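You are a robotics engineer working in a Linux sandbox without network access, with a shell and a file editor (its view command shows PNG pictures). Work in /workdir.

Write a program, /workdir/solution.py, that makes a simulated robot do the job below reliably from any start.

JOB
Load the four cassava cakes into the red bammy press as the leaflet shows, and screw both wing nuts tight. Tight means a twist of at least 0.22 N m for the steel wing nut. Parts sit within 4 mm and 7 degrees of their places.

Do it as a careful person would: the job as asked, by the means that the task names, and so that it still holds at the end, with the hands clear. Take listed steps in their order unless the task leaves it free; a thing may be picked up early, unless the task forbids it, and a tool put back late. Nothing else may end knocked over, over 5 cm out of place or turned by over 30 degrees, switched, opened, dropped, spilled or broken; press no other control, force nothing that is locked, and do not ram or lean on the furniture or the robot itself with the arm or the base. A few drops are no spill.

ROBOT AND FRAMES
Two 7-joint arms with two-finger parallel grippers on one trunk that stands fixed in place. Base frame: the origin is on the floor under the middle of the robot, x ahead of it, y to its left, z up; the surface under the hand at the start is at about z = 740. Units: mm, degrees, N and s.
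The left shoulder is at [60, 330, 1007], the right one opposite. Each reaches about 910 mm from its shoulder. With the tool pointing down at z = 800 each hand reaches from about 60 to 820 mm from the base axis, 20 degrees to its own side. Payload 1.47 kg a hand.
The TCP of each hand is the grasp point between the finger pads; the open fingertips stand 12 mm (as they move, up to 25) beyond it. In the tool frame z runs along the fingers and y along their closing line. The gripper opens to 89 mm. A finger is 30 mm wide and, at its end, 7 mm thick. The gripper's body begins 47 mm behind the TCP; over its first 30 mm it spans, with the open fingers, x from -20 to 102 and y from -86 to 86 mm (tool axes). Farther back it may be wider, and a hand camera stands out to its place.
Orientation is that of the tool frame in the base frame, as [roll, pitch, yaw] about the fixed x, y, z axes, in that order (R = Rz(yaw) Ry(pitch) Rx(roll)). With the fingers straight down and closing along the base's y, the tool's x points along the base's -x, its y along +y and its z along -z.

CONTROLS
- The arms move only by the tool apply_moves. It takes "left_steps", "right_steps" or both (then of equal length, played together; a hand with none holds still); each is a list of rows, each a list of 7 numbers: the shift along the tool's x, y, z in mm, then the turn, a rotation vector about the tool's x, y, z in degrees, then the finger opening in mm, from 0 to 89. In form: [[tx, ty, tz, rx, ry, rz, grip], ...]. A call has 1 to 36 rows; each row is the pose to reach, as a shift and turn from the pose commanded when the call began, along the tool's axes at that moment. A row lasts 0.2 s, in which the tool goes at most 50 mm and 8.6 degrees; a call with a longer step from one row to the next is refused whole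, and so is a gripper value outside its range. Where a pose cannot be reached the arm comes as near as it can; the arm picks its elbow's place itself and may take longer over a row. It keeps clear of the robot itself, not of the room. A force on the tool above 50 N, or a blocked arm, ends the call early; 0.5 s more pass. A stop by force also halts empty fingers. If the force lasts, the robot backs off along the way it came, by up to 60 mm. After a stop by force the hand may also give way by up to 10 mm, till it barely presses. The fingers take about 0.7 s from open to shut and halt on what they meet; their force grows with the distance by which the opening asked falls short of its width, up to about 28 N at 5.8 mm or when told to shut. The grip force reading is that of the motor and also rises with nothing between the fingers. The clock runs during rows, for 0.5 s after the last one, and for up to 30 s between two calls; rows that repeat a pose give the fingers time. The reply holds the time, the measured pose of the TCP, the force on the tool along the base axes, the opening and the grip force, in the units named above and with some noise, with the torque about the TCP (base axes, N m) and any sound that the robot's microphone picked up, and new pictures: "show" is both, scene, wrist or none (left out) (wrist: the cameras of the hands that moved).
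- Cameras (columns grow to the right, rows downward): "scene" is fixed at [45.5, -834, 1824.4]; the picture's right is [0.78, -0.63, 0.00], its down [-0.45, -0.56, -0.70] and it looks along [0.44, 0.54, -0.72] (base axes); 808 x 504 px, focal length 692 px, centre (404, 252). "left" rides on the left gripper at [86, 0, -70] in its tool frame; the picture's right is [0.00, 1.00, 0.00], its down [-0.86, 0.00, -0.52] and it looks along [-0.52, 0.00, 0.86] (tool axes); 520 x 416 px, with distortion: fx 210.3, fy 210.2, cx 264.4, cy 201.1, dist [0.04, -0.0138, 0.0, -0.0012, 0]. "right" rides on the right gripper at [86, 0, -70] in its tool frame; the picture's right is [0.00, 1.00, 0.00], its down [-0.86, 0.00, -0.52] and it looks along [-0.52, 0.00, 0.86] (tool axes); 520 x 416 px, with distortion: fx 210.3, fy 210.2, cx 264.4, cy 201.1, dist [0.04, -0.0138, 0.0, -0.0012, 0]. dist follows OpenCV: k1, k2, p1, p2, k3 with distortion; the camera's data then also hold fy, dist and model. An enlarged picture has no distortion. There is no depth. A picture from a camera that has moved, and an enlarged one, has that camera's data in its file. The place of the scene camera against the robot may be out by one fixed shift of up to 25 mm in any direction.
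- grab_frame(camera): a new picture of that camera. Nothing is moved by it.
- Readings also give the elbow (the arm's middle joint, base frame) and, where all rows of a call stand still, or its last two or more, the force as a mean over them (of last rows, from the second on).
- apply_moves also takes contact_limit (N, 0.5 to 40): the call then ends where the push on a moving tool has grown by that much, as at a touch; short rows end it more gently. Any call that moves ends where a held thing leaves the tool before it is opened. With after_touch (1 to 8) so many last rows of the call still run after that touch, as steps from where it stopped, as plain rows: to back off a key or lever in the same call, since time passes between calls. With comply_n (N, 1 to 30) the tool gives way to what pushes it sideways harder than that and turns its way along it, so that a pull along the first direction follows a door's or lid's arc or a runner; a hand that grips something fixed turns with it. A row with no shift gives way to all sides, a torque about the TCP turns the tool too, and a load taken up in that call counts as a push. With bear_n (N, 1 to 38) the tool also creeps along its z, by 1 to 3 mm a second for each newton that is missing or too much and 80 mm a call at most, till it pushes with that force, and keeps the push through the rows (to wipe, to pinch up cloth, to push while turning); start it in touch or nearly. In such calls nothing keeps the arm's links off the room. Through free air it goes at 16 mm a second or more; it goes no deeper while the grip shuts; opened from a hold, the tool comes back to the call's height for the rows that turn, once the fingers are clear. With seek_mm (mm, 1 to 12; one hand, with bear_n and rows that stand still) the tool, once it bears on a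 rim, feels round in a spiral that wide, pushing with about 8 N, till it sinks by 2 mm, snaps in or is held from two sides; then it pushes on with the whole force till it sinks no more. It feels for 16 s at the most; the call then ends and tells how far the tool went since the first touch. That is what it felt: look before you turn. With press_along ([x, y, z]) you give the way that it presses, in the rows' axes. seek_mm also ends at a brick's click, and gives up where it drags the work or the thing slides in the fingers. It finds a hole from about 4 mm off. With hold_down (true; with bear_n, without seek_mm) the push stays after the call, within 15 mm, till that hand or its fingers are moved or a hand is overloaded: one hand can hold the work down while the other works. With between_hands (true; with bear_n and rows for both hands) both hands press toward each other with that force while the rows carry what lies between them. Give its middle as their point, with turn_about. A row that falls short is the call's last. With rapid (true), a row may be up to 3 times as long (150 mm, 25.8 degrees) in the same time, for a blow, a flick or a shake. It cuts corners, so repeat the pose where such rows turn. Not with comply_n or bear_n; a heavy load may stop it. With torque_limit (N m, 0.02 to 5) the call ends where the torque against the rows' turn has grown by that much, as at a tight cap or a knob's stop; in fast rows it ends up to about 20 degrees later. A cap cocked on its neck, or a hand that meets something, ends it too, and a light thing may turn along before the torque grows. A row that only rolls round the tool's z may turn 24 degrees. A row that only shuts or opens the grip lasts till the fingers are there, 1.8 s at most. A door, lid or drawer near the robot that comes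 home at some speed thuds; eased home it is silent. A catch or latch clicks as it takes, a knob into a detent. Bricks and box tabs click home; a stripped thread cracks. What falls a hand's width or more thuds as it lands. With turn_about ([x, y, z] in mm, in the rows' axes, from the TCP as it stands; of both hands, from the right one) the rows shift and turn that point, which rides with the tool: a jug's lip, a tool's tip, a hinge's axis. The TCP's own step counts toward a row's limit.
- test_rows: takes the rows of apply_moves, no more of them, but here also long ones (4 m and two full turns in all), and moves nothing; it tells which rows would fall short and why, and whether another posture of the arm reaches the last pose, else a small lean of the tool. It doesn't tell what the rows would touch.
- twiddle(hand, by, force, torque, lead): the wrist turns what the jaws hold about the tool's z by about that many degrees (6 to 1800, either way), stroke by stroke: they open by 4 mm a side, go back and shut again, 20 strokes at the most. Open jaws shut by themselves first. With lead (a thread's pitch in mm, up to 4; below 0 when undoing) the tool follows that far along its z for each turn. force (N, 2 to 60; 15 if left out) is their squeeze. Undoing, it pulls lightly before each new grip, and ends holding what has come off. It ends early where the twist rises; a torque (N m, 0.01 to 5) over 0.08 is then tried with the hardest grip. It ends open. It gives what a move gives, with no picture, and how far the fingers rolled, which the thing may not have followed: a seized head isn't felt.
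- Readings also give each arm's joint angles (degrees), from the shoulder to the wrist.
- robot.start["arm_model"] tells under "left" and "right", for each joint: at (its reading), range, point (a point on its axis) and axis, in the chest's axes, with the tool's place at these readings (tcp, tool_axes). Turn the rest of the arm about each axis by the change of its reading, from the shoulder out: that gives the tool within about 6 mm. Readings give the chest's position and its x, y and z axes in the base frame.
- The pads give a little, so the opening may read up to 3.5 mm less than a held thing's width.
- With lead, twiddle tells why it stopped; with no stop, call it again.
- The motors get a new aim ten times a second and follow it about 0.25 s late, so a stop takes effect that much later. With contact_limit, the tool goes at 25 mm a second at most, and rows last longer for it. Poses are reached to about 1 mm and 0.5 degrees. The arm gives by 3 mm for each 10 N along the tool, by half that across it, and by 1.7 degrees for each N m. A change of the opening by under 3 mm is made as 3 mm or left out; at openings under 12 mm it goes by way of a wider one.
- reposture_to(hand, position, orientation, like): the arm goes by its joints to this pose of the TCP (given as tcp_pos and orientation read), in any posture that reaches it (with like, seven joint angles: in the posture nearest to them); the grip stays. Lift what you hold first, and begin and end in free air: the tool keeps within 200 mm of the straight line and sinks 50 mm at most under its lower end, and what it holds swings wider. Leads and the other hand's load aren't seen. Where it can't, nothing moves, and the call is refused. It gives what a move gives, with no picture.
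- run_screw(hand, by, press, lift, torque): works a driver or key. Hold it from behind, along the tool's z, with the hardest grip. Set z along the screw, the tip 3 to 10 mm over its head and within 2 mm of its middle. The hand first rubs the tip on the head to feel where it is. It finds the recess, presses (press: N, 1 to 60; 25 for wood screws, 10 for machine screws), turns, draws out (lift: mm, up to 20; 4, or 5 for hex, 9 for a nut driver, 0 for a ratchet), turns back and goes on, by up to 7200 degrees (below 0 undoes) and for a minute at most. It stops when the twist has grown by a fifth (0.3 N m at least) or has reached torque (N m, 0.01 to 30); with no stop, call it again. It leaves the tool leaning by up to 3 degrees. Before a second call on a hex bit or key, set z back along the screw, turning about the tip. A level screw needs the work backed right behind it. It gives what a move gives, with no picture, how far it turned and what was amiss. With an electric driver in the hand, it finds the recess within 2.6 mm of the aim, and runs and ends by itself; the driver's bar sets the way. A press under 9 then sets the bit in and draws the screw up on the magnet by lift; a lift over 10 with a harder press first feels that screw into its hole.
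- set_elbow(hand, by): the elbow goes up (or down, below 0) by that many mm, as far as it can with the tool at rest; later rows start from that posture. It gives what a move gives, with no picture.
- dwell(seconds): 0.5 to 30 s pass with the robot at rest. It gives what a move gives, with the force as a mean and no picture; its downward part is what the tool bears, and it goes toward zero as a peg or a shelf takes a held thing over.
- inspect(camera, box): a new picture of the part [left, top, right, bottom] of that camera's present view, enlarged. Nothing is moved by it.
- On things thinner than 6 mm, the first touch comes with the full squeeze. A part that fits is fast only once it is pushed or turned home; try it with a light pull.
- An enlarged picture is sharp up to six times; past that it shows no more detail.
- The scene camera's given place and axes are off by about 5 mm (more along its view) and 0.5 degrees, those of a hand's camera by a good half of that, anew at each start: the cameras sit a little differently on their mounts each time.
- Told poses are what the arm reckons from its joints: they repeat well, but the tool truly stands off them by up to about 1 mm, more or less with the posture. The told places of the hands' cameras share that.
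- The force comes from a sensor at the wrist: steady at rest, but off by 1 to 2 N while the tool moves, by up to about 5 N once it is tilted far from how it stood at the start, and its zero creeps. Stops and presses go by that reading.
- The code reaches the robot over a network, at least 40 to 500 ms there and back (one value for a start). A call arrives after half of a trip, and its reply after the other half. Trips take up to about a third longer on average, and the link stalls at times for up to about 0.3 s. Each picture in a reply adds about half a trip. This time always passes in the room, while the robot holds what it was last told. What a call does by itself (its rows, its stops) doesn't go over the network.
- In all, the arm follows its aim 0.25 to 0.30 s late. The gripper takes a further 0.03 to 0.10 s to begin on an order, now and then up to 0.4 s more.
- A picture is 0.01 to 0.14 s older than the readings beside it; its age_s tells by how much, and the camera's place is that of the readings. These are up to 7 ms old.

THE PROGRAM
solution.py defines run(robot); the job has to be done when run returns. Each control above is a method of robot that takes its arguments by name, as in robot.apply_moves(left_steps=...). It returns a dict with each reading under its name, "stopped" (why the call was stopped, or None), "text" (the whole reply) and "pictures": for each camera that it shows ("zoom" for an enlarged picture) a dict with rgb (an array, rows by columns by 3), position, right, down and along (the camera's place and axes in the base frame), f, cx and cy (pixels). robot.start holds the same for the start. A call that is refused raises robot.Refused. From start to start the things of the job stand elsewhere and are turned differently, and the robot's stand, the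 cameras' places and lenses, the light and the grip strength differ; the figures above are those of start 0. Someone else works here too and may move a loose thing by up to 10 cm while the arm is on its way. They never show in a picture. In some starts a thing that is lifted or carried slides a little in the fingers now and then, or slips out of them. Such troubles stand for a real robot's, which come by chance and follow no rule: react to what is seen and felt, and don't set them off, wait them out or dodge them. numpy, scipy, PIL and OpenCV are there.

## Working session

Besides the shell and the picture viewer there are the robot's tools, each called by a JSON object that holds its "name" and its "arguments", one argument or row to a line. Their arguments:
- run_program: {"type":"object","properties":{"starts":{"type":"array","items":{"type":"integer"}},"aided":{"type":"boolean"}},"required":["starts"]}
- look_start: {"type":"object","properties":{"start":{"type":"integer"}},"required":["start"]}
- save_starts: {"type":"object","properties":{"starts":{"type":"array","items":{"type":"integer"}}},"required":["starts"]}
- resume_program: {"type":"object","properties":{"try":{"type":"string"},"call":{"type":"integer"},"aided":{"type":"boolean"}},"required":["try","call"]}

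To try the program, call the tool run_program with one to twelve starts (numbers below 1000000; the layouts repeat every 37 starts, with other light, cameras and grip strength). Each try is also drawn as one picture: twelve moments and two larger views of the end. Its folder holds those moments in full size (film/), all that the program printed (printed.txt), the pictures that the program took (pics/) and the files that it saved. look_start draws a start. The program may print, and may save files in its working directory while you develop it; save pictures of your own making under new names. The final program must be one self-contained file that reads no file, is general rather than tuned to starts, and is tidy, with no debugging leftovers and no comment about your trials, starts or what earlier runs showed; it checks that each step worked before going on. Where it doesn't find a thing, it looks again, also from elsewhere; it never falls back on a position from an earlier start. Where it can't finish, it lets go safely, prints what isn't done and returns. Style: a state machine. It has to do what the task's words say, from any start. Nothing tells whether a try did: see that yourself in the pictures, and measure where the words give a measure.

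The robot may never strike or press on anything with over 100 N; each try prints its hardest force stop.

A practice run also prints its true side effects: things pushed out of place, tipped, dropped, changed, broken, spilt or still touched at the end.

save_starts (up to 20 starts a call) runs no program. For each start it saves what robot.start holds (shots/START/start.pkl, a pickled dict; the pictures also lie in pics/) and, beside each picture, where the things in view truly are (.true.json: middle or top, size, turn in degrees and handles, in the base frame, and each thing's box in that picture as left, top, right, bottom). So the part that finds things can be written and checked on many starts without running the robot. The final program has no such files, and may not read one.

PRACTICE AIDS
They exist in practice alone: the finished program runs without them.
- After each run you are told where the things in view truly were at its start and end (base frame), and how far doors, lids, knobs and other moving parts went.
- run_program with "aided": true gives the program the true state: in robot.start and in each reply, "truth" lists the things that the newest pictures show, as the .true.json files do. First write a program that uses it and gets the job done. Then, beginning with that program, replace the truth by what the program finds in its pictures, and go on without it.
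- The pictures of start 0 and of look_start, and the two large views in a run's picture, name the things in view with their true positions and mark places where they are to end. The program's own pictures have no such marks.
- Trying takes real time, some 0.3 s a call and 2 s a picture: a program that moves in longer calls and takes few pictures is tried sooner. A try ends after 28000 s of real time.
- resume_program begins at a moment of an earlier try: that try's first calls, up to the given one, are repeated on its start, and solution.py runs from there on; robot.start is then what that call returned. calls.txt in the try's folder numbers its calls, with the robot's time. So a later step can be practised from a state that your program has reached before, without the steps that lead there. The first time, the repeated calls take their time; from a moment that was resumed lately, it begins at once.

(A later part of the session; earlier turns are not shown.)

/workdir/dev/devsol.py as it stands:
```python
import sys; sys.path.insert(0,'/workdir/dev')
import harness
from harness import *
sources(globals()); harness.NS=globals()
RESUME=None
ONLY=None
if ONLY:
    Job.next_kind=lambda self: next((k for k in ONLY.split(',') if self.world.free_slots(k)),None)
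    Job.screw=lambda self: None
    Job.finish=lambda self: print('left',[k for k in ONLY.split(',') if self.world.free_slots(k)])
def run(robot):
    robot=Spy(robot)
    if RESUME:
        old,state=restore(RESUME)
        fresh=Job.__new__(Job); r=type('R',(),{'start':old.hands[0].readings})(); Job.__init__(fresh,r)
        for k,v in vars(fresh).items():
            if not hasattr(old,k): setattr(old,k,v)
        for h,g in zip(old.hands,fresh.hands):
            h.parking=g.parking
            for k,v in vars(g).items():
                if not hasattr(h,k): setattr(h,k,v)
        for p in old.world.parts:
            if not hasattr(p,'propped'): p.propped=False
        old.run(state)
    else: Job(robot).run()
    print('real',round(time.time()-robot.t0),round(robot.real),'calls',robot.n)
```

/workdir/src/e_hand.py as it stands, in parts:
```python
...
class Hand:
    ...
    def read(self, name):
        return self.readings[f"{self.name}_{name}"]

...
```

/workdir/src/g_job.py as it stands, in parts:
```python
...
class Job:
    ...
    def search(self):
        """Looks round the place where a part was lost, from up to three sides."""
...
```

```bash
cd /workdir; cat dev/res.sh; cat dev/odd.sh; cat dev/sm.sh; for r in 031 034 036 037; do for d in runs/${r}_*; do [ -f $d/log.txt ] && grep -n -B12 "left the tool" $d/log.txt | grep -o -i -E "move[^,]{0,30}(ring|cake|plunger|bar|nut)|plan[^,]{0,30}(ring|cake|plunger|bar|nut)" | tail -3; done; done | head -20; sed -n 1,40p runs/037_start299/log.txt | cut -c1-200
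```

```text
#!/bin/bash
# res.sh [pickle] [kinds] -> writes the dev solution.py, resuming from that state / only those kinds
cp /workdir/dev/devsol.py /workdir/solution.py
[ -n "$1" ] && sed -i "s#^RESUME=None#RESUME='$(realpath $1)'#" /workdir/solution.py
[ -n "$2" ] && sed -i "s#^ONLY=None#ONLY='$2'#" /workdir/solution.py
grep -E '^(RESUME|ONLY)' /workdir/solution.py
#!/bin/bash
# only the lines of sm.sh with something odd in them
/workdir/dev/sm.sh $1 | grep -vE '^[0-9]+ (ring|cake|plunger|nut) [lr][0-9] c[0-9]+ \[[^]]*\] [0-9] t[0-9]+ [0-9]+ *(untangle *)*$' | grep -vE '^(untangle *)*$' | sed -E 's/untangle//g; s/stopped in row ([0-9]+) \((left|right) hand\): the held thing left[^;]*;[^;]*;/LEFT r\1;/; s/ +/ /g'
#!/bin/bash
# compact summary: moves, troubles, odd values
for d in /workdir/runs/$1*; do echo "== $d"; python - $d <<'P'
import sys,re
L=open(sys.argv[1]+'/log.txt').read().splitlines(); out=[]
for l in L:
    m=re.match(r'\[(\d+)\] (.*)',l)
    if not m: continue
    n,t=m.groups(); w=t.split()
    if t.startswith('# move'): out.append(f"\n{n} {w[2]} {w[3][0]}{w[4][0]} c{w[5]} "+re.sub(r'\.\d*|\s+(?=\s)','',t[t.index('['):t.index(']')+1]).replace('[ ','[')+' '+' '.join(t[t.index(']')+1:].split()).replace('tilt ','t'))
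    elif t.startswith('# held'): 
        v=[float(x) for x in t[t.index('[')+1:t.index(']')].split()]
        if float(w[2])<0.7 or max(map(abs,v))>3 or float(w[-1])>3: out.append(f"held@{n}:{w[2]},{[round(x) for x in v]},{w[-1]}")
    elif t.startswith('# target'):
        v=[float(x) for x in t[t.index('[')+1:t.index(']')].split()]
        if float(w[2])<0.6 or max(map(abs,v))>2: out.append(f"tgt@{n}:{w[2]},{[round(x,1) for x in v]}")
    elif t.startswith('# in slot'):
        if float(w[5])<0.75 or (w[3]=='cake' and float(w[5])<0.87): out.append(f"slot@{n}:{w[3]}{w[4]},{w[5]}")
    elif t.startswith('# pick shift'):
        v=[float(x) for x in t[t.index('[')+1:t.index(']')].split()]
        if max(map(abs,v))>3 or 'False' in t: out.append(f"pick@{n}:{[round(x) for x in v]}{'False' if 'False' in t else ''}")
    elif t.startswith('# lowered') or t.startswith('# sought'):
        v=[float(x) for x in t[t.index('[')+1:t.index(']')].split()]
        if v[2]>1.5 or 'sought' in t: out.append(f"{w[1]}@{n}{[round(x,1) for x in v]}")
    elif t.startswith('# missing'): out.append(f"\n{n} "+t[2:t.index(']')+1])
    elif t.startswith('# nut'): 
        if float(w[3])<0.75: out.append(f"nutq@{n}:{w[3]}")
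    elif t.startswith('# turned'): out.append(f"turn@{n}:{w[2]}/{w[4]}{w[5][0]}")
    elif t.startswith('# calibrated'):
        if w[3]!='True': out.append(t)
    elif t.startswith(('# stud','# wiggled','# TROUBLE','REFUSED','# new goal','# nudged','# set down','# LIMIT')): out.append(f"@{n} {t.lstrip('# ')[:110]};")
    elif t.startswith('==') and w[1] in('search','nudge','review'): out.append(f"{w[1].upper()}@{n}")
    if 'SOUND' in t: out.append(f"@{n} "+t[t.index('SOUND'):][:80])
    if ' repos ' in t: out.append('untangle')
print(' '.join(out))
P
done
move cake
move plunger
move plunger
move cake
move cake
move cake
move ring
move cake
move cake
move cake
move cake
move cake
move cake
move ring
move cake
move cake
move cake
move ring
move nut
move ring
[0] == survey real 0
[1] r apply 20  t5 [559.8, -580.2, 1057.4] [179.7, -0.1, 63.5] F [0.0, 0.0, -0.2] op 88.8 88.8 0.1 q [2, 19, -36, 82, 11, 83, -97] 
[2] r repos 0  t7 [559.6, -580.1, 1057.2] [-179.9, 0.3, 63.2] F [-0.3, 0.2, 0.0] op  88.8 0.0 q [-26, 16, 0, 81, 0, 82, -90] 
[3] l repos 0  t9 [560.6, 580.4, 1057.3] [179.9, 0.0, -63.3] F [-0.1, 0.6, 0.0] op  88.8 0.0 q [-26, 17, 0, 81, 0, 82, -90] 
[4] l apply 18  t14 [481.5, 263.2, 1082.7] [180.0, -0.1, -164.9] F [0.0, 0.0, -0.1] op 89.0 88.8 0.0 q [-9, -10, 16, 109, 3, 82, -158] 
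[5] l inspect [10, 15, 270, 223]
[6] l inspect [250, 15, 510, 223]
[7] l apply 9  t18 [666.2, 202.9, 1068.6] [-179.9, 20.3, -170.7] F [-0.3, 0.0, 0.1] op 89.0 88.8 0.1 q [-2, 14, 19, 90, -15, 59, -149] 
[8] l inspect [10, 15, 270, 223]
[9] l inspect [250, 15, 510, 223]
[10] l apply 19  t23 [559.0, 581.1, 1058.0] [-180.0, 0.1, -63.5] F [0.1, -0.1, 0.0] op 89.0 88.8 0.1 q [-23, 16, -4, 81, 1, 82, -91] 
[11] r apply 21  t29 [490.7, -130.4, 1084.0] [180.0, 0.1, -179.3] F [-0.2, 0.0, -0.1] op 89.0 88.8 0.1 q [-2, -1, 26, 99, 0, 82, -156] 
[12] r inspect [10, 15, 270, 223]
[13] r inspect [250, 15, 510, 223]
[14] r apply 8  t32 [675.6, -159.9, 1067.5] [179.9, 19.7, 174.4] F [0.2, 0.3, -0.3] op 89.0 88.8 0.1 q [0, 19, 22, 84, -17, 62, -148] 
[15] r inspect [10, 15, 270, 223]
[16] r inspect [250, 15, 510, 223]
[17] r apply 14  t37 [682.2, -513.2, 1081.1] [179.7, 10.3, 144.3] F [-0.1, 0.2, -0.4] op 89.0 88.8 0.0 q [-22, 29, 10, 61, -9, 80, -156] 
[18] r inspect [10, 15, 270, 223]
[19] r inspect [250, 15, 510, 223]
[20] r apply 9  t41 [468.7, -530.0, 1084.2] [-180.0, 0.1, 129.9] F [-0.3, 0.2, 0.3] op 89.0 88.8 0.1 q [-32, -5, 5, 103, 0, 82, -156] 
[21] r inspect [10, 15, 270, 223]
[22] r inspect [250, 15, 510, 223]
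[23] r apply 18  t51 [609.8, -102.9, 877.2] [-180.0, -0.2, -177.3] F [-0.4, -0.1, 0.0] op 89.0 88.8 0.0 q [2, 31, 26, 92, -15, 60, -151] 
[24] r inspect [112, 42, 412, 282]
[25] r apply 15  t55 [594.7, -121.9, 878.7] [180.0, -0.3, 103.2] F [-0.2, 0.1, 0.1] op 89.0 88.8 0.0 q [10, 25, 13, 99, -6, 56, -78] 
[26] r inspect [113, 42, 413, 282]
[27] r apply 15  t60 [575.2, -110.9, 877.2] [179.8, -0.2, 23.1] F [0.0, 0.1, 0.2] op 89.0 88.8 0.1 q [22, 22, 2, 103, -1, 54, 1] 
[28] r inspect [111, 43, 411, 283]
[28] # calibrated right True [-2.13 -0.52 -7.29  0.05 -0.04  0.14] [592.31 -70.87 740.  ]
[29] r apply 19  t65 [560.2, -579.8, 1058.4] [179.9, 0.0, 63.2] F [-0.3, 0.2, 0.2] op 89.0 88.8 0.0 q [-19, 16, -9, 81, 3, 82, -91] 
[30] l apply 23  t71 [608.0, -27.0, 878.0] [179.8, -0.1, -144.6] F [0.1, 0.0, 0.0] op 89.0 88.8 0.1 q [19, 44, 21, 72, -16, 68, -104] 
[31] l inspect [112, 41, 412, 281]
[32] l apply 7  t74 [600.0, -22.1, 877.4] [-179.7, 0.1, -114.5] F [0.0, 0.1, 0.1] op 89.0 88.8 0.1 q [22, 40, 16, 76, -12, 65, -75] 
[33] l inspect [113, 42, 413, 282]
[34] l apply 15  t78 [577.3, -27.4, 878.3] [180.0, -0.1, -34.8] F [0.0, 0.0, -0.1] op 89.0 88.8 0.0 q [32, 36, 3, 82, -2, 62, 1] 
[35] l inspect [112, 42, 412, 282]
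[35] # calibrated left True [ 0.42 -2.06  2.56 -0.1   0.01 -0.47] [592.43 -72.97 740.  ]
[35] # missing [] b[472   5]0 p[675 -95]0 p[723 -26]0 r[561 173]0 r[603 256]0 p[674  87]0 r[478 268]0 r[761 204]0 n[827 303]93 c[ 639 -408]0 c[ 558 -415]0 c[ 630 -327]0 p[ 679 -198]0 c[ 550 -336]0 n[ 
[35] == choose real 151
```

```bash
cd /workdir; python - <<'E'
import glob,re,collections
mv=collections.Counter(); sl=collections.Counter(); per=collections.Counter(); n=0
for r in ('027','028','031','034','036','037'):
  for d in sorted(glob.glob(f'runs/{r}_*')):
    try: L=open(d+'/log.txt').read().splitlines()
    except: continue
    k=None; c=0; n+=1
    for l in L:
        m=re.search(r'# move (\w+)',l)
        if m: k=m.group(1); mv[k]+=1
        if '# TROUBLE' in l and ('left the' in l): sl[k]+=1; c+=1
    per[c]+=1
print(n,mv,sl,per)
E
dev/res.sh
```

```text
72 Counter({'ring': 337, 'cake': 318, 'plunger': 283, 'nut': 270, 'bar': 70}) Counter({'ring': 23, 'cake': 9, 'nut': 8, 'plunger': 2}) Counter({0: 42, 1: 21, 2: 6, 3: 3})
RESUME=None
ONLY=None
```

{"name": "run_program", "arguments": {
  "starts": [427,465,503,541,579,617,655,693,731,769,807,845],
  "aided": true
}}

```text
start 427: the program ran to its end; ended at 1121 s after 440 calls; force stops 0; side effects: none; picture: runs/042_start427/film.png
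truly, at the start (base frame, mm): press ring middle [641.0, 151.0, 758.0], turned -132.0 degrees; cassava cake middle [609.0, -557.0, 755.0], turned -79.0 degrees; wooden plunger middle [511.0, 89.0, 760.0], turned 175.0 degrees; press ring middle [767.0, 22.0, 758.0], turned 40.0 degrees; cassava cake middle [624.0, -635.0, 755.0], turned -79.0 degrees; wooden plunger middle [715.0, -128.0, 760.0], turned -64.0 degrees; press ring middle [758.0, 126.0, 758.0], turned -67.0 degrees; cassava cake middle [687.0, -541.0, 755.0], turned -79.0 degrees; wooden plunger middle [761.0, -314.0, 760.0], turned -76.0 degrees; press ring middle [640.0, 15.0, 758.0], turned 127.0 degrees; cassava cake middle [703.0, -620.0, 755.0], turned -79.0 degrees; wooden plunger middle [704.0, -375.0, 760.0], turned -119.0 degrees; press bar middle [453.0, -242.0, 749.0], turned 130.0 degrees; steel wing nut middle [528.0, -22.0, 749.0], turned 91.0 degrees; steel wing nut middle [452.0, -379.0, 749.0], turned -147.0 degrees
truly, at the end (base frame, mm): press ring middle [629.0, -347.0, 778.0], turned 157.0 degrees; wooden plunger middle [628.0, -213.0, 802.0], turned 144.0 degrees; press ring middle [628.0, -149.0, 778.0], turned 71.0 degrees; wooden plunger middle [629.0, -348.0, 802.0], turned -84.0 degrees; press ring middle [628.0, -214.0, 778.0], turned -97.0 degrees; wooden plunger middle [628.0, -149.0, 802.0], turned -57.0 degrees; press ring middle [630.0, -280.0, 778.0], turned 97.0 degrees; wooden plunger middle [630.0, -280.0, 802.0], turned -109.0 degrees; press bar middle [628.0, -248.0, 831.0], turned 90.0 degrees; steel wing nut middle [628.0, -94.0, 851.0], turned 170.0 degrees; steel wing nut middle [628.0, -400.0, 852.0], turned 127.0 degrees; leaflet middle [917.0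, -213.0, 873.0], turned -88.0 degrees
The press is loaded and both nuts are tight.
real 1107 1012 calls 440

start 465: the program ran to its end; ended at 1027 s after 445 calls; force stops 0; side effects: none; picture: runs/042_start465/film.png
truly, at the start (base frame, mm): press ring middle [523.0, 328.0, 758.0], turned -143.0 degrees; cassava cake middle [559.0, -328.0, 755.0], turned -59.0 degrees; wooden plunger middle [754.0, 226.0, 760.0], turned -177.0 degrees; press ring middle [546.0, 230.0, 758.0], turned -82.0 degrees; cassava cake middle [600.0, -397.0, 755.0], turned -59.0 degrees; wooden plunger middle [698.0, 100.0, 760.0], turned -69.0 degrees; press ring middle [677.0, 333.0, 758.0], turned 37.0 degrees; cassava cake middle [627.0, -287.0, 755.0], turned -59.0 degrees; wooden plunger middle [762.0, -101.0, 760.0], turned -115.0 degrees; press ring middle [658.0, 204.0, 758.0], turned -109.0 degrees; cassava cake middle [668.0, -356.0, 755.0], turned -59.0 degrees; wooden plunger middle [738.0, -159.0, 760.0], turned -113.0 degrees; press bar middle [391.0, 27.0, 749.0], turned -120.0 degrees; steel wing nut middle [624.0, 284.0, 749.0], turned -91.0 degrees; steel wing nut middle [749.0, -247.0, 751.0], turned -109.0 degrees
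truly, at the end (base frame, mm): press ring middle [628.0, 63.0, 778.0], turned -163.0 degrees; wooden plunger middle [628.0, -70.0, 802.0], turned 154.0 degrees; press ring middle [628.0, -3.0, 778.0], turned -103.0 degrees; wooden plunger middle [629.0, -4.0, 802.0], turned -79.0 degrees; press ring middle [628.0, -135.0, 778.0], turned -3.0 degrees; wooden plunger middle [628.0, -135.0, 802.0], turned -115.0 degrees; press ring middle [628.0, -69.0, 778.0], turned -129.0 degrees; wooden plunger middle [629.0, 64.0, 802.0], turned -93.0 degrees; press bar middle [629.0, -35.0, 831.0], turned -90.0 degrees; steel wing nut middle [628.0, 118.0, 852.0], turned 65.0 degrees; steel wing nut middle [628.0, -188.0, 851.0], turned -72.0 degrees; leaflet middle [927.0, -35.0, 873.0], turned -90.0 degrees
The press is loaded and both nuts are tight.
real 1049 932 calls 445

start 503: the program ran to its end; ended at 927 s after 459 calls; force stops 0; side effects: none; picture: runs/042_start503/film.png
truly, at the start (base frame, mm): press ring middle [603.0, 9.0, 758.0], turned 52.0 degrees; cassava cake middle [596.0, -573.0, 755.0], turned -105.0 degrees; wooden plunger middle [508.0, -104.0, 760.0], turned -61.0 degrees; press ring middle [791.0, 38.0, 758.0], turned -75.0 degrees; cassava cake middle [576.0, -651.0, 755.0], turned -105.0 degrees; wooden plunger middle [686.0, -181.0, 760.0], turned -73.0 degrees; press ring middle [399.0, 12.0, 758.0], turned -125.0 degrees; cassava cake middle [674.0, -594.0, 755.0], turned -105.0 degrees; wooden plunger middle [721.0, -299.0, 760.0], turned -107.0 degrees; press ring middle [662.0, -91.0, 758.0], turned 98.0 degrees; cassava cake middle [653.0, -671.0, 755.0], turned -105.0 degrees; wooden plunger middle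 [682.0, -391.0, 760.0], turned -86.0 degrees; press bar middle [413.0, -335.0, 749.0], turned -67.0 degrees; steel wing nut middle [554.0, 147.0, 749.0], turned 170.0 degrees; steel wing nut middle [720.0, -473.0, 751.0], turned -99.0 degrees
truly, at the end (base frame, mm): press ring middle [594.0, -315.0, 778.0], turned 18.0 degrees; wooden plunger middle [593.0, -183.0, 802.0], turned -71.0 degrees; press ring middle [594.0, -249.0, 778.0], turned -95.0 degrees; wooden plunger middle [593.0, -383.0, 802.0], turned -93.0 degrees; press ring middle [593.0, -383.0, 778.0], turned -175.0 degrees; wooden plunger middle [594.0, -315.0, 802.0], turned -107.0 degrees; press ring middle [593.0, -183.0, 778.0], turned 88.0 degrees; wooden plunger middle [594.0, -248.0, 802.0], turned -76.0 degrees; press bar middle [594.0, -283.0, 831.0], turned -90.0 degrees; steel wing nut middle [593.0, -130.0, 851.0], turned 140.0 degrees; steel wing nut middle [593.0, -436.0, 851.0], turned -14.0 degrees; leaflet middle [892.0, -283.0, 873.0], turned -90.0 degrees
Step 'fetch' did not work out: the fingers missed the cake
The press is loaded and both nuts are tight.
real 974 870 calls 459

start 541: the program ran to its end; ended at 1028 s after 478 calls; force stops 0; side effects: none; picture: runs/042_start541/film.png
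truly, at the start (base frame, mm): press ring middle [679.0, 25.0, 758.0], turned 89.0 degrees; cassava cake middle [599.0, -587.0, 755.0], turned -63.0 degrees; wooden plunger middle [747.0, -84.0, 760.0], turned -76.0 degrees; press ring middle [399.0, 18.0, 758.0], turned -90.0 degrees; cassava cake middle [635.0, -658.0, 755.0], turned -63.0 degrees; wooden plunger middle [551.0, -348.0, 760.0], turned -90.0 degrees; press ring middle [769.0, 112.0, 758.0], turned -159.0 degrees; cassava cake middle [670.0, -550.0, 755.0], turned -63.0 degrees; wooden plunger middle [801.0, 2.0, 760.0], turned 123.0 degrees; press ring middle [631.0, 140.0, 758.0], turned 176.0 degrees; cassava cake middle [706.0, -621.0, 755.0], turned -63.0 degrees; wooden plunger middle [746.0, -398.0, 760.0], turned -76.0 degrees; press bar middle [409.0, -269.0, 749.0], turned 69.0 degrees; steel wing nut middle [517.0, -77.0, 749.0], turned 172.0 degrees; steel wing nut middle [530.0, -427.0, 749.0], turned 122.0 degrees
truly, at the end (base frame, mm): press ring middle [629.0, -347.0, 778.0], turned 38.0 degrees; wooden plunger middle [628.0, -281.0, 802.0], turned -89.0 degrees; press ring middle [629.0, -280.0, 778.0], turned -132.0 degrees; wooden plunger middle [630.0, -346.0, 802.0], turned -80.0 degrees; press ring middle [628.0, -147.0, 778.0], turned -133.0 degrees; wooden plunger middle [628.0, -214.0, 802.0], turned 114.0 degrees; press ring middle [629.0, -215.0, 778.0], turned 106.0 degrees; wooden plunger middle [628.0, -147.0, 802.0], turned -57.0 degrees; press bar middle [628.0, -247.0, 831.0], turned 90.0 degrees; steel wing nut middle [628.0, -94.0, 851.0], turned -25.0 degrees; steel wing nut middle [628.0, -400.0, 852.0], turned -71.0 degrees; leaflet middle [927.0,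 -247.0, 873.0], turned -90.0 degrees
Step 'carry' did not work out: stopped in row 7 (left hand): the held thing left the tool; the commanded pose is now the measured one
The press is loaded and both nuts are tight.
real 1069 945 calls 478

start 579: the program ran to its end; ended at 956 s after 458 calls; force stops 0; side effects: none; picture: runs/042_start579/film.png
truly, at the start (base frame, mm): press ring middle [626.0, 76.0, 758.0], turned -134.0 degrees; cassava cake middle [551.0, -521.0, 755.0], turned -85.0 degrees; wooden plunger middle [516.0, 42.0, 760.0], turned -4.0 degrees; press ring middle [681.0, -7.0, 758.0], turned -40.0 degrees; cassava cake middle [558.0, -601.0, 755.0], turned -85.0 degrees; wooden plunger middle [670.0, -167.0, 760.0], turned -117.0 degrees; press ring middle [712.0, 150.0, 758.0], turned -155.0 degrees; cassava cake middle [631.0, -514.0, 755.0], turned -85.0 degrees; wooden plunger middle [663.0, -273.0, 760.0], turned -100.0 degrees; press ring middle [634.0, 215.0, 758.0], turned 175.0 degrees; cassava cake middle [638.0, -594.0, 755.0], turned -85.0 degrees; wooden plunger middle [676.0, -361.0, 760.0], turned -90.0 degrees; press bar middle [455.0, -238.0, 749.0], turned -64.0 degrees; steel wing nut middle [749.0, 73.0, 749.0], turned 129.0 degrees; steel wing nut middle [709.0, -429.0, 751.0], turned -95.0 degrees
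truly, at the end (base frame, mm): press ring middle [593.0, -311.0, 778.0], turned 177.0 degrees; wooden plunger middle [593.0, -311.0, 802.0], turned -45.0 degrees; press ring middle [593.0, -245.0, 778.0], turned -90.0 degrees; wooden plunger middle [591.0, -114.0, 802.0], turned -136.0 degrees; press ring middle [594.0, -180.0, 778.0], turned -175.0 degrees; cassava cake middle [592.0, -115.0, 771.0], turned -48.0 degrees; wooden plunger middle [594.0, -180.0, 802.0], turned -90.0 degrees; press ring middle [592.0, -113.0, 778.0], turned 145.0 degrees; wooden plunger middle [592.0, -245.0, 802.0], turned -80.0 degrees; press bar middle [594.0, -213.0, 831.0], turned -90.0 degrees; steel wing nut middle [593.0, -59.0, 851.0], turned -158.0 degrees; steel wing nut middle [593.0, -365.0, 852.0], turned 90.0 degrees; leaflet middle [892.0, -212.0, 873.0], turned -90.0 degrees
Step 'carry' did not work out: stopped in row 4 (right hand): the held thing left the tool; the commanded pose is now the measured one
The press is loaded and both nuts are tight.
real 960 873 calls 458

start 617: the program ran to its end; ended at 902 s after 437 calls; force stops 0; side effects: none; picture: runs/042_start617/film.png
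truly, at the start (base frame, mm): press ring middle [489.0, 183.0, 758.0], turned 176.0 degrees; cassava cake middle [657.0, -374.0, 755.0], turned -120.0 degrees; wooden plunger middle [718.0, 21.0, 760.0], turned -101.0 degrees; press ring middle [428.0, 319.0, 758.0], turned 27.0 degrees; cassava cake middle [617.0, -443.0, 755.0], turned -120.0 degrees; wooden plunger middle [741.0, -65.0, 760.0], turned -95.0 degrees; press ring middle [723.0, 292.0, 758.0], turned 134.0 degrees; cassava cake middle [726.0, -414.0, 755.0], turned -120.0 degrees; wooden plunger middle [769.0, -140.0, 760.0], turned -56.0 degrees; press ring middle [630.0, 123.0, 758.0], turned -144.0 degrees; cassava cake middle [686.0, -484.0, 755.0], turned -120.0 degrees; wooden plunger middle [481.0, -345.0, 760.0], turned -143.0 degrees; press bar middle [492.0, -68.0, 749.0], turned -77.0 degrees; steel wing nut middle [735.0, 101.0, 749.0], turned -1.0 degrees; steel wing nut middle [711.0, -263.0, 751.0], turned -85.0 degrees
truly, at the end (base frame, mm): press ring middle [628.0, -138.0, 778.0], turned 146.0 degrees; cassava cake middle [629.0, -72.0, 771.0], turned -75.0 degrees; wooden plunger middle [630.0, -73.0, 802.0], turned -112.0 degrees; press ring middle [628.0, -204.0, 778.0], turned -54.0 degrees; cassava cake middle [628.0, -139.0, 771.0], turned -78.0 degrees; wooden plunger middle [627.0, -138.0, 802.0], turned -96.0 degrees; press ring middle [629.0, -73.0, 778.0], turned 108.0 degrees; cassava cake middle [629.0, -204.0, 771.0], turned -104.0 degrees; wooden plunger middle [628.0, -204.0, 802.0], turned -56.0 degrees; press ring middle [628.0, -7.0, 778.0], turned -154.0 degrees; cassava cake middle [629.0, -6.0, 771.0], turned -80.0 degrees; wooden plunger middle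 [628.0, -6.0, 802.0], turned -113.0 degrees; press bar middle [629.0, -107.0, 831.0], turned -90.0 degrees; steel wing nut middle [628.0, 47.0, 852.0], turned -45.0 degrees; steel wing nut middle [628.0, -259.0, 851.0], turned -76.0 degrees; leaflet middle [927.0, -106.0, 873.0], turned -90.0 degrees
The press is loaded and both nuts are tight.
real 940 834 calls 437

start 655: the program ran to its end; ended at 1006 s after 492 calls; force stops 0; side effects: none; picture: runs/042_start655/film.png
truly, at the start (base frame, mm): press ring middle [622.0, 154.0, 758.0], turned 35.0 degrees; cassava cake middle [607.0, -588.0, 755.0], turned -101.0 degrees; wooden plunger middle [464.0, -14.0, 760.0], turned -16.0 degrees; press ring middle [674.0, -64.0, 758.0], turned -36.0 degrees; cassava cake middle [592.0, -666.0, 755.0], turned -101.0 degrees; wooden plunger middle [683.0, -247.0, 760.0], turned -93.0 degrees; press ring middle [391.0, 63.0, 758.0], turned 136.0 degrees; cassava cake middle [686.0, -603.0, 755.0], turned -101.0 degrees; wooden plunger middle [671.0, -346.0, 760.0], turned -101.0 degrees; press ring middle [545.0, 36.0, 758.0], turned 153.0 degrees; cassava cake middle [670.0, -682.0, 755.0], turned -101.0 degrees; wooden plunger middle [707.0, -406.0, 760.0], turned -78.0 degrees; press bar middle [467.0, -245.0, 749.0], turned -105.0 degrees; steel wing nut middle [591.0, -37.0, 749.0], turned 123.0 degrees; steel wing nut middle [534.0, -477.0, 749.0], turned 52.0 degrees
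truly, at the end (base frame, mm): press ring middle [594.0, -183.0, 778.0], turned 36.0 degrees; wooden plunger middle [594.0, -251.0, 802.0], turned -46.0 degrees; press ring middle [593.0, -382.0, 778.0], turned -67.0 degrees; wooden plunger middle [594.0, -183.0, 802.0], turned -83.0 degrees; press ring middle [594.0, -316.0, 778.0], turned 86.0 degrees; wooden plunger middle [594.0, -383.0, 802.0], turned -110.0 degrees; press ring middle [593.0, -251.0, 778.0], turned 125.0 degrees; wooden plunger middle [595.0, -316.0, 802.0], turned -67.0 degrees; press bar middle [594.0, -284.0, 831.0], turned -90.0 degrees; steel wing nut middle [593.0, -130.0, 851.0], turned 17.0 degrees; steel wing nut middle [593.0, -436.0, 851.0], turned -141.0 degrees; leaflet middle [871.0, -273.0, 873.0], turned -84.0 degrees
The press is loaded and both nuts are tight.
real 1027 911 calls 492

start 693: the program ran to its end; ended at 1027 s after 485 calls; force stops 0; side effects: none; picture: runs/042_start693/film.png
truly, at the start (base frame, mm): press ring middle [582.0, 161.0, 758.0], turned 144.0 degrees; cassava cake middle [621.0, -491.0, 755.0], turned -108.0 degrees; wooden plunger middle [632.0, 19.0, 760.0], turned 74.0 degrees; press ring middle [822.0, 117.0, 758.0], turned -111.0 degrees; cassava cake middle [596.0, -567.0, 755.0], turned -108.0 degrees; wooden plunger middle [711.0, -163.0, 760.0], turned -95.0 degrees; press ring middle [402.0, 66.0, 758.0], turned -177.0 degrees; cassava cake middle [697.0, -516.0, 755.0], turned -108.0 degrees; wooden plunger middle [677.0, -228.0, 760.0], turned -74.0 degrees; press ring middle [677.0, 120.0, 758.0], turned -121.0 degrees; cassava cake middle [671.0, -592.0, 755.0], turned -108.0 degrees; wooden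 plunger middle [699.0, -337.0, 760.0], turned -96.0 degrees; press bar middle [437.0, -210.0, 749.0], turned -122.0 degrees; steel wing nut middle [719.0, 62.0, 749.0], turned -154.0 degrees; steel wing nut middle [473.0, -404.0, 749.0], turned 108.0 degrees
truly, at the end (base frame, mm): press ring middle [593.0, -310.0, 778.0], turned 87.0 degrees; wooden plunger middle [593.0, -111.0, 802.0], turned 64.0 degrees; press ring middle [593.0, -245.0, 778.0], turned -141.0 degrees; wooden plunger middle [592.0, -179.0, 802.0], turned -95.0 degrees; press ring middle [592.0, -179.0, 778.0], turned 153.0 degrees; wooden plunger middle [592.0, -309.0, 802.0], turned -84.0 degrees; press ring middle [592.0, -112.0, 778.0], turned -138.0 degrees; wooden plunger middle [592.0, -244.0, 802.0], turned -85.0 degrees; press bar middle [593.0, -212.0, 831.0], turned -90.0 degrees; steel wing nut middle [593.0, -365.0, 851.0], turned -132.0 degrees; steel wing nut middle [593.0, -59.0, 851.0], turned 30.0 degrees; leaflet middle [892.0, -212.0, 873.0], turned -90.0 degrees
The press is loaded and both nuts are tight.
real 1097 970 calls 485

start 731: the program ran to its end; ended at 1112 s after 459 calls; force stops 1, the hardest at 55 N; side effects: none; picture: runs/042_start731/film.png
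truly, at the start (base frame, mm): press ring middle [425.0, 64.0, 758.0], turned 3.0 degrees; cassava cake middle [555.0, -454.0, 755.0], turned -83.0 degrees; wooden plunger middle [755.0, 161.0, 760.0], turned -115.0 degrees; press ring middle [529.0, 133.0, 758.0], turned 163.0 degrees; cassava cake middle [564.0, -533.0, 755.0], turned -83.0 degrees; wooden plunger middle [469.0, -25.0, 760.0], turned 13.0 degrees; press ring middle [671.0, 182.0, 758.0], turned 55.0 degrees; cassava cake middle [634.0, -444.0, 755.0], turned -83.0 degrees; wooden plunger middle [667.0, -178.0, 760.0], turned -116.0 degrees; press ring middle [712.0, 255.0, 758.0], turned -49.0 degrees; cassava cake middle [644.0, -524.0, 755.0], turned -83.0 degrees; wooden plunger middle [400.0, -282.0, 760.0], turned 55.0 degrees; press bar middle [406.0, -126.0, 749.0], turned 138.0 degrees; steel wing nut middle [695.0, 86.0, 749.0], turned -95.0 degrees; steel wing nut middle [702.0, -340.0, 751.0], turned -96.0 degrees
truly, at the end (base frame, mm): press ring middle [593.0, -241.0, 778.0], turned -34.0 degrees; wooden plunger middle [591.0, -42.0, 802.0], turned -135.0 degrees; press ring middle [593.0, -175.0, 778.0], turned 134.0 degrees; wooden plunger middle [594.0, -175.0, 802.0], turned -7.0 degrees; press ring middle [592.0, -41.0, 778.0], turned 35.0 degrees; wooden plunger middle [593.0, -110.0, 802.0], turned -107.0 degrees; press ring middle [593.0, -109.0, 778.0], turned -80.0 degrees; wooden plunger middle [593.0, -241.0, 802.0], turned 54.0 degrees; press bar middle [592.0, -141.0, 832.0], turned 90.0 degrees; steel wing nut middle [593.0, 12.0, 851.0], turned -70.0 degrees; steel wing nut middle [593.0, -294.0, 855.0], turned -5.0 degrees; leaflet middle [878.0, -75.0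, 873.0], turned -98.0 degrees
Step 'ease' did not work out: stopped in row 10 (right hand): the force on the tool passed its limit at 55 N (the readings are from after the stop); the commanded pose is now the measured one
The press is loaded and both nuts are tight.
real 1154 1048 calls 459

start 769: the program ran to its end; ended at 1002 s after 455 calls; force stops 0; side effects: none; picture: runs/042_start769/film.png
truly, at the start (base frame, mm): press ring middle [536.0, 304.0, 758.0], turned 58.0 degrees; cassava cake middle [540.0, -380.0, 755.0], turned -101.0 degrees; wooden plunger middle [681.0, 68.0, 760.0], turned -93.0 degrees; press ring middle [493.0, 115.0, 758.0], turned 102.0 degrees; cassava cake middle [525.0, -458.0, 755.0], turned -101.0 degrees; wooden plunger middle [705.0, -35.0, 760.0], turned -119.0 degrees; press ring middle [633.0, 263.0, 758.0], turned -95.0 degrees; cassava cake middle [618.0, -394.0, 755.0], turned -101.0 degrees; wooden plunger middle [722.0, -107.0, 760.0], turned -80.0 degrees; press ring middle [721.0, 195.0, 758.0], turned -110.0 degrees; cassava cake middle [604.0, -473.0, 755.0], turned -101.0 degrees; wooden plunger middle [718.0, -221.0, 760.0], turned -91.0 degrees; press bar middle [445.0, -80.0, 749.0], turned -75.0 degrees; steel wing nut middle [592.0, 201.0, 749.0], turned -19.0 degrees; steel wing nut middle [400.0, -258.0, 749.0], turned 30.0 degrees
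truly, at the end (base frame, mm): press ring middle [594.0, -39.0, 778.0], turned 28.0 degrees; wooden plunger middle [593.0, -106.0, 802.0], turned -104.0 degrees; press ring middle [593.0, -170.0, 778.0], turned 71.0 degrees; wooden plunger middle [593.0, 29.0, 802.0], turned -109.0 degrees; press ring middle [593.0, -105.0, 778.0], turned -125.0 degrees; wooden plunger middle [594.0, -170.0, 802.0], turned -81.0 degrees; press ring middle [593.0, 29.0, 778.0], turned -130.0 degrees; wooden plunger middle [594.0, -38.0, 802.0], turned -72.0 degrees; press bar middle [593.0, -71.0, 831.0], turned -90.0 degrees; steel wing nut middle [593.0, 82.0, 852.0], turned -4.0 degrees; steel wing nut middle [593.0, -224.0, 851.0], turned -4.0 degrees; leaflet middle [892.0, -71.0, 873.0], turned -90.0 degrees
The press is loaded and both nuts are tight.
real 1065 929 calls 455

start 807: the program ran to its end; ended at 925 s after 458 calls; force stops 0; side effects: none; picture: runs/042_start807/film.png
truly, at the start (base frame, mm): press ring middle [572.0, 122.0, 758.0], turned -143.0 degrees; cassava cake middle [585.0, -500.0, 755.0], turned -78.0 degrees; wooden plunger middle [696.0, -71.0, 760.0], turned -67.0 degrees; press ring middle [359.0, -10.0, 758.0], turned 99.0 degrees; cassava cake middle [602.0, -578.0, 755.0], turned -78.0 degrees; wooden plunger middle [741.0, -154.0, 760.0], turned -63.0 degrees; press ring middle [688.0, 107.0, 758.0], turned 131.0 degrees; cassava cake middle [663.0, -483.0, 755.0], turned -78.0 degrees; wooden plunger middle [696.0, -228.0, 760.0], turned -65.0 degrees; press ring middle [617.0, 3.0, 758.0], turned -118.0 degrees; cassava cake middle [680.0, -561.0, 755.0], turned -78.0 degrees; wooden plunger middle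 [690.0, -330.0, 760.0], turned -83.0 degrees; press bar middle [479.0, -183.0, 749.0], turned -106.0 degrees; steel wing nut middle [507.0, 168.0, 749.0], turned -97.0 degrees; steel wing nut middle [732.0, -409.0, 751.0], turned -98.0 degrees
truly, at the end (base frame, mm): press ring middle [593.0, -311.0, 778.0], turned 177.0 degrees; cassava cake middle [594.0, -310.0, 771.0], turned -58.0 degrees; wooden plunger middle [593.0, -112.0, 802.0], turned -66.0 degrees; press ring middle [592.0, -244.0, 778.0], turned 60.0 degrees; wooden plunger middle [591.0, -178.0, 802.0], turned -63.0 degrees; press ring middle [593.0, -112.0, 778.0], turned 113.0 degrees; cassava cake middle [592.0, -179.0, 771.0], turned -45.0 degrees; wooden plunger middle [592.0, -243.0, 802.0], turned -65.0 degrees; press ring middle [592.0, -179.0, 778.0], turned -138.0 degrees; cassava cake middle [592.0, -242.0, 771.0], turned -47.0 degrees; wooden plunger middle [593.0, -310.0, 802.0], turned -84.0 degrees; press bar middle [592.0, -212.0, 831.0], turned -90.0 degrees; steel wing nut middle [593.0, -365.0, 851.0], turned -156.0 degrees; steel wing nut middle [593.0, -59.0, 851.0], turned -170.0 degrees; leaflet middle [896.0, -216.0, 873.0], turned -90.0 degrees
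The press is loaded and both nuts are tight.
real 940 862 calls 458

start 845: the program ran to its end; ended at 954 s after 460 calls; force stops 0; side effects: none; picture: runs/042_start845/film.png
truly, at the start (base frame, mm): press ring middle [591.0, 259.0, 758.0], turned 53.0 degrees; cassava cake middle [546.0, -465.0, 755.0], turned -117.0 degrees; wooden plunger middle [650.0, 118.0, 760.0], turned 41.0 degrees; press ring middle [594.0, 66.0, 758.0], turned 156.0 degrees; cassava cake middle [510.0, -536.0, 755.0], turned -117.0 degrees; wooden plunger middle [711.0, 9.0, 760.0], turned 112.0 degrees; press ring middle [750.0, 139.0, 758.0], turned 172.0 degrees; cassava cake middle [618.0, -500.0, 755.0], turned -117.0 degrees; wooden plunger middle [684.0, -227.0, 760.0], turned -98.0 degrees; press ring middle [432.0, 122.0, 758.0], turned -47.0 degrees; cassava cake middle [582.0, -572.0, 755.0], turned -117.0 degrees; wooden plunger middle [707.0, -333.0, 760.0], turned -97.0 degrees; press bar middle [489.0, -143.0, 749.0], turned -87.0 degrees; steel wing nut middle [533.0, 162.0, 749.0], turned -26.0 degrees; steel wing nut middle [669.0, -389.0, 751.0], turned -57.0 degrees
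truly, at the end (base frame, mm): press ring middle [592.0, -113.0, 778.0], turned 23.0 degrees; cassava cake middle [592.0, -112.0, 771.0], turned -78.0 degrees; wooden plunger middle [592.0, -113.0, 802.0], turned 20.0 degrees; press ring middle [594.0, -244.0, 778.0], turned 126.0 degrees; wooden plunger middle [594.0, -311.0, 802.0], turned 91.0 degrees; press ring middle [593.0, -180.0, 778.0], turned 152.0 degrees; cassava cake middle [595.0, -313.0, 771.0], turned -86.0 degrees; wooden plunger middle [594.0, -179.0, 802.0], turned -88.0 degrees; press ring middle [594.0, -312.0, 778.0], turned -89.0 degrees; wooden plunger middle [594.0, -244.0, 802.0], turned -87.0 degrees; press bar middle [593.0, -212.0, 831.0], turned -90.0 degrees; steel wing nut middle [593.0, -59.0, 851.0], turned -136.0 degrees; steel wing nut middle [593.0, -365.0, 851.0], turned -61.0 degrees; leaflet middle [892.0, -212.0, 873.0], turned -90.0 degrees; blue enamel tray middle [564.0, -518.0, 746.0], turned -117.0 degrees
The press is loaded and both nuts are tight.
real 973 880 calls 460
```

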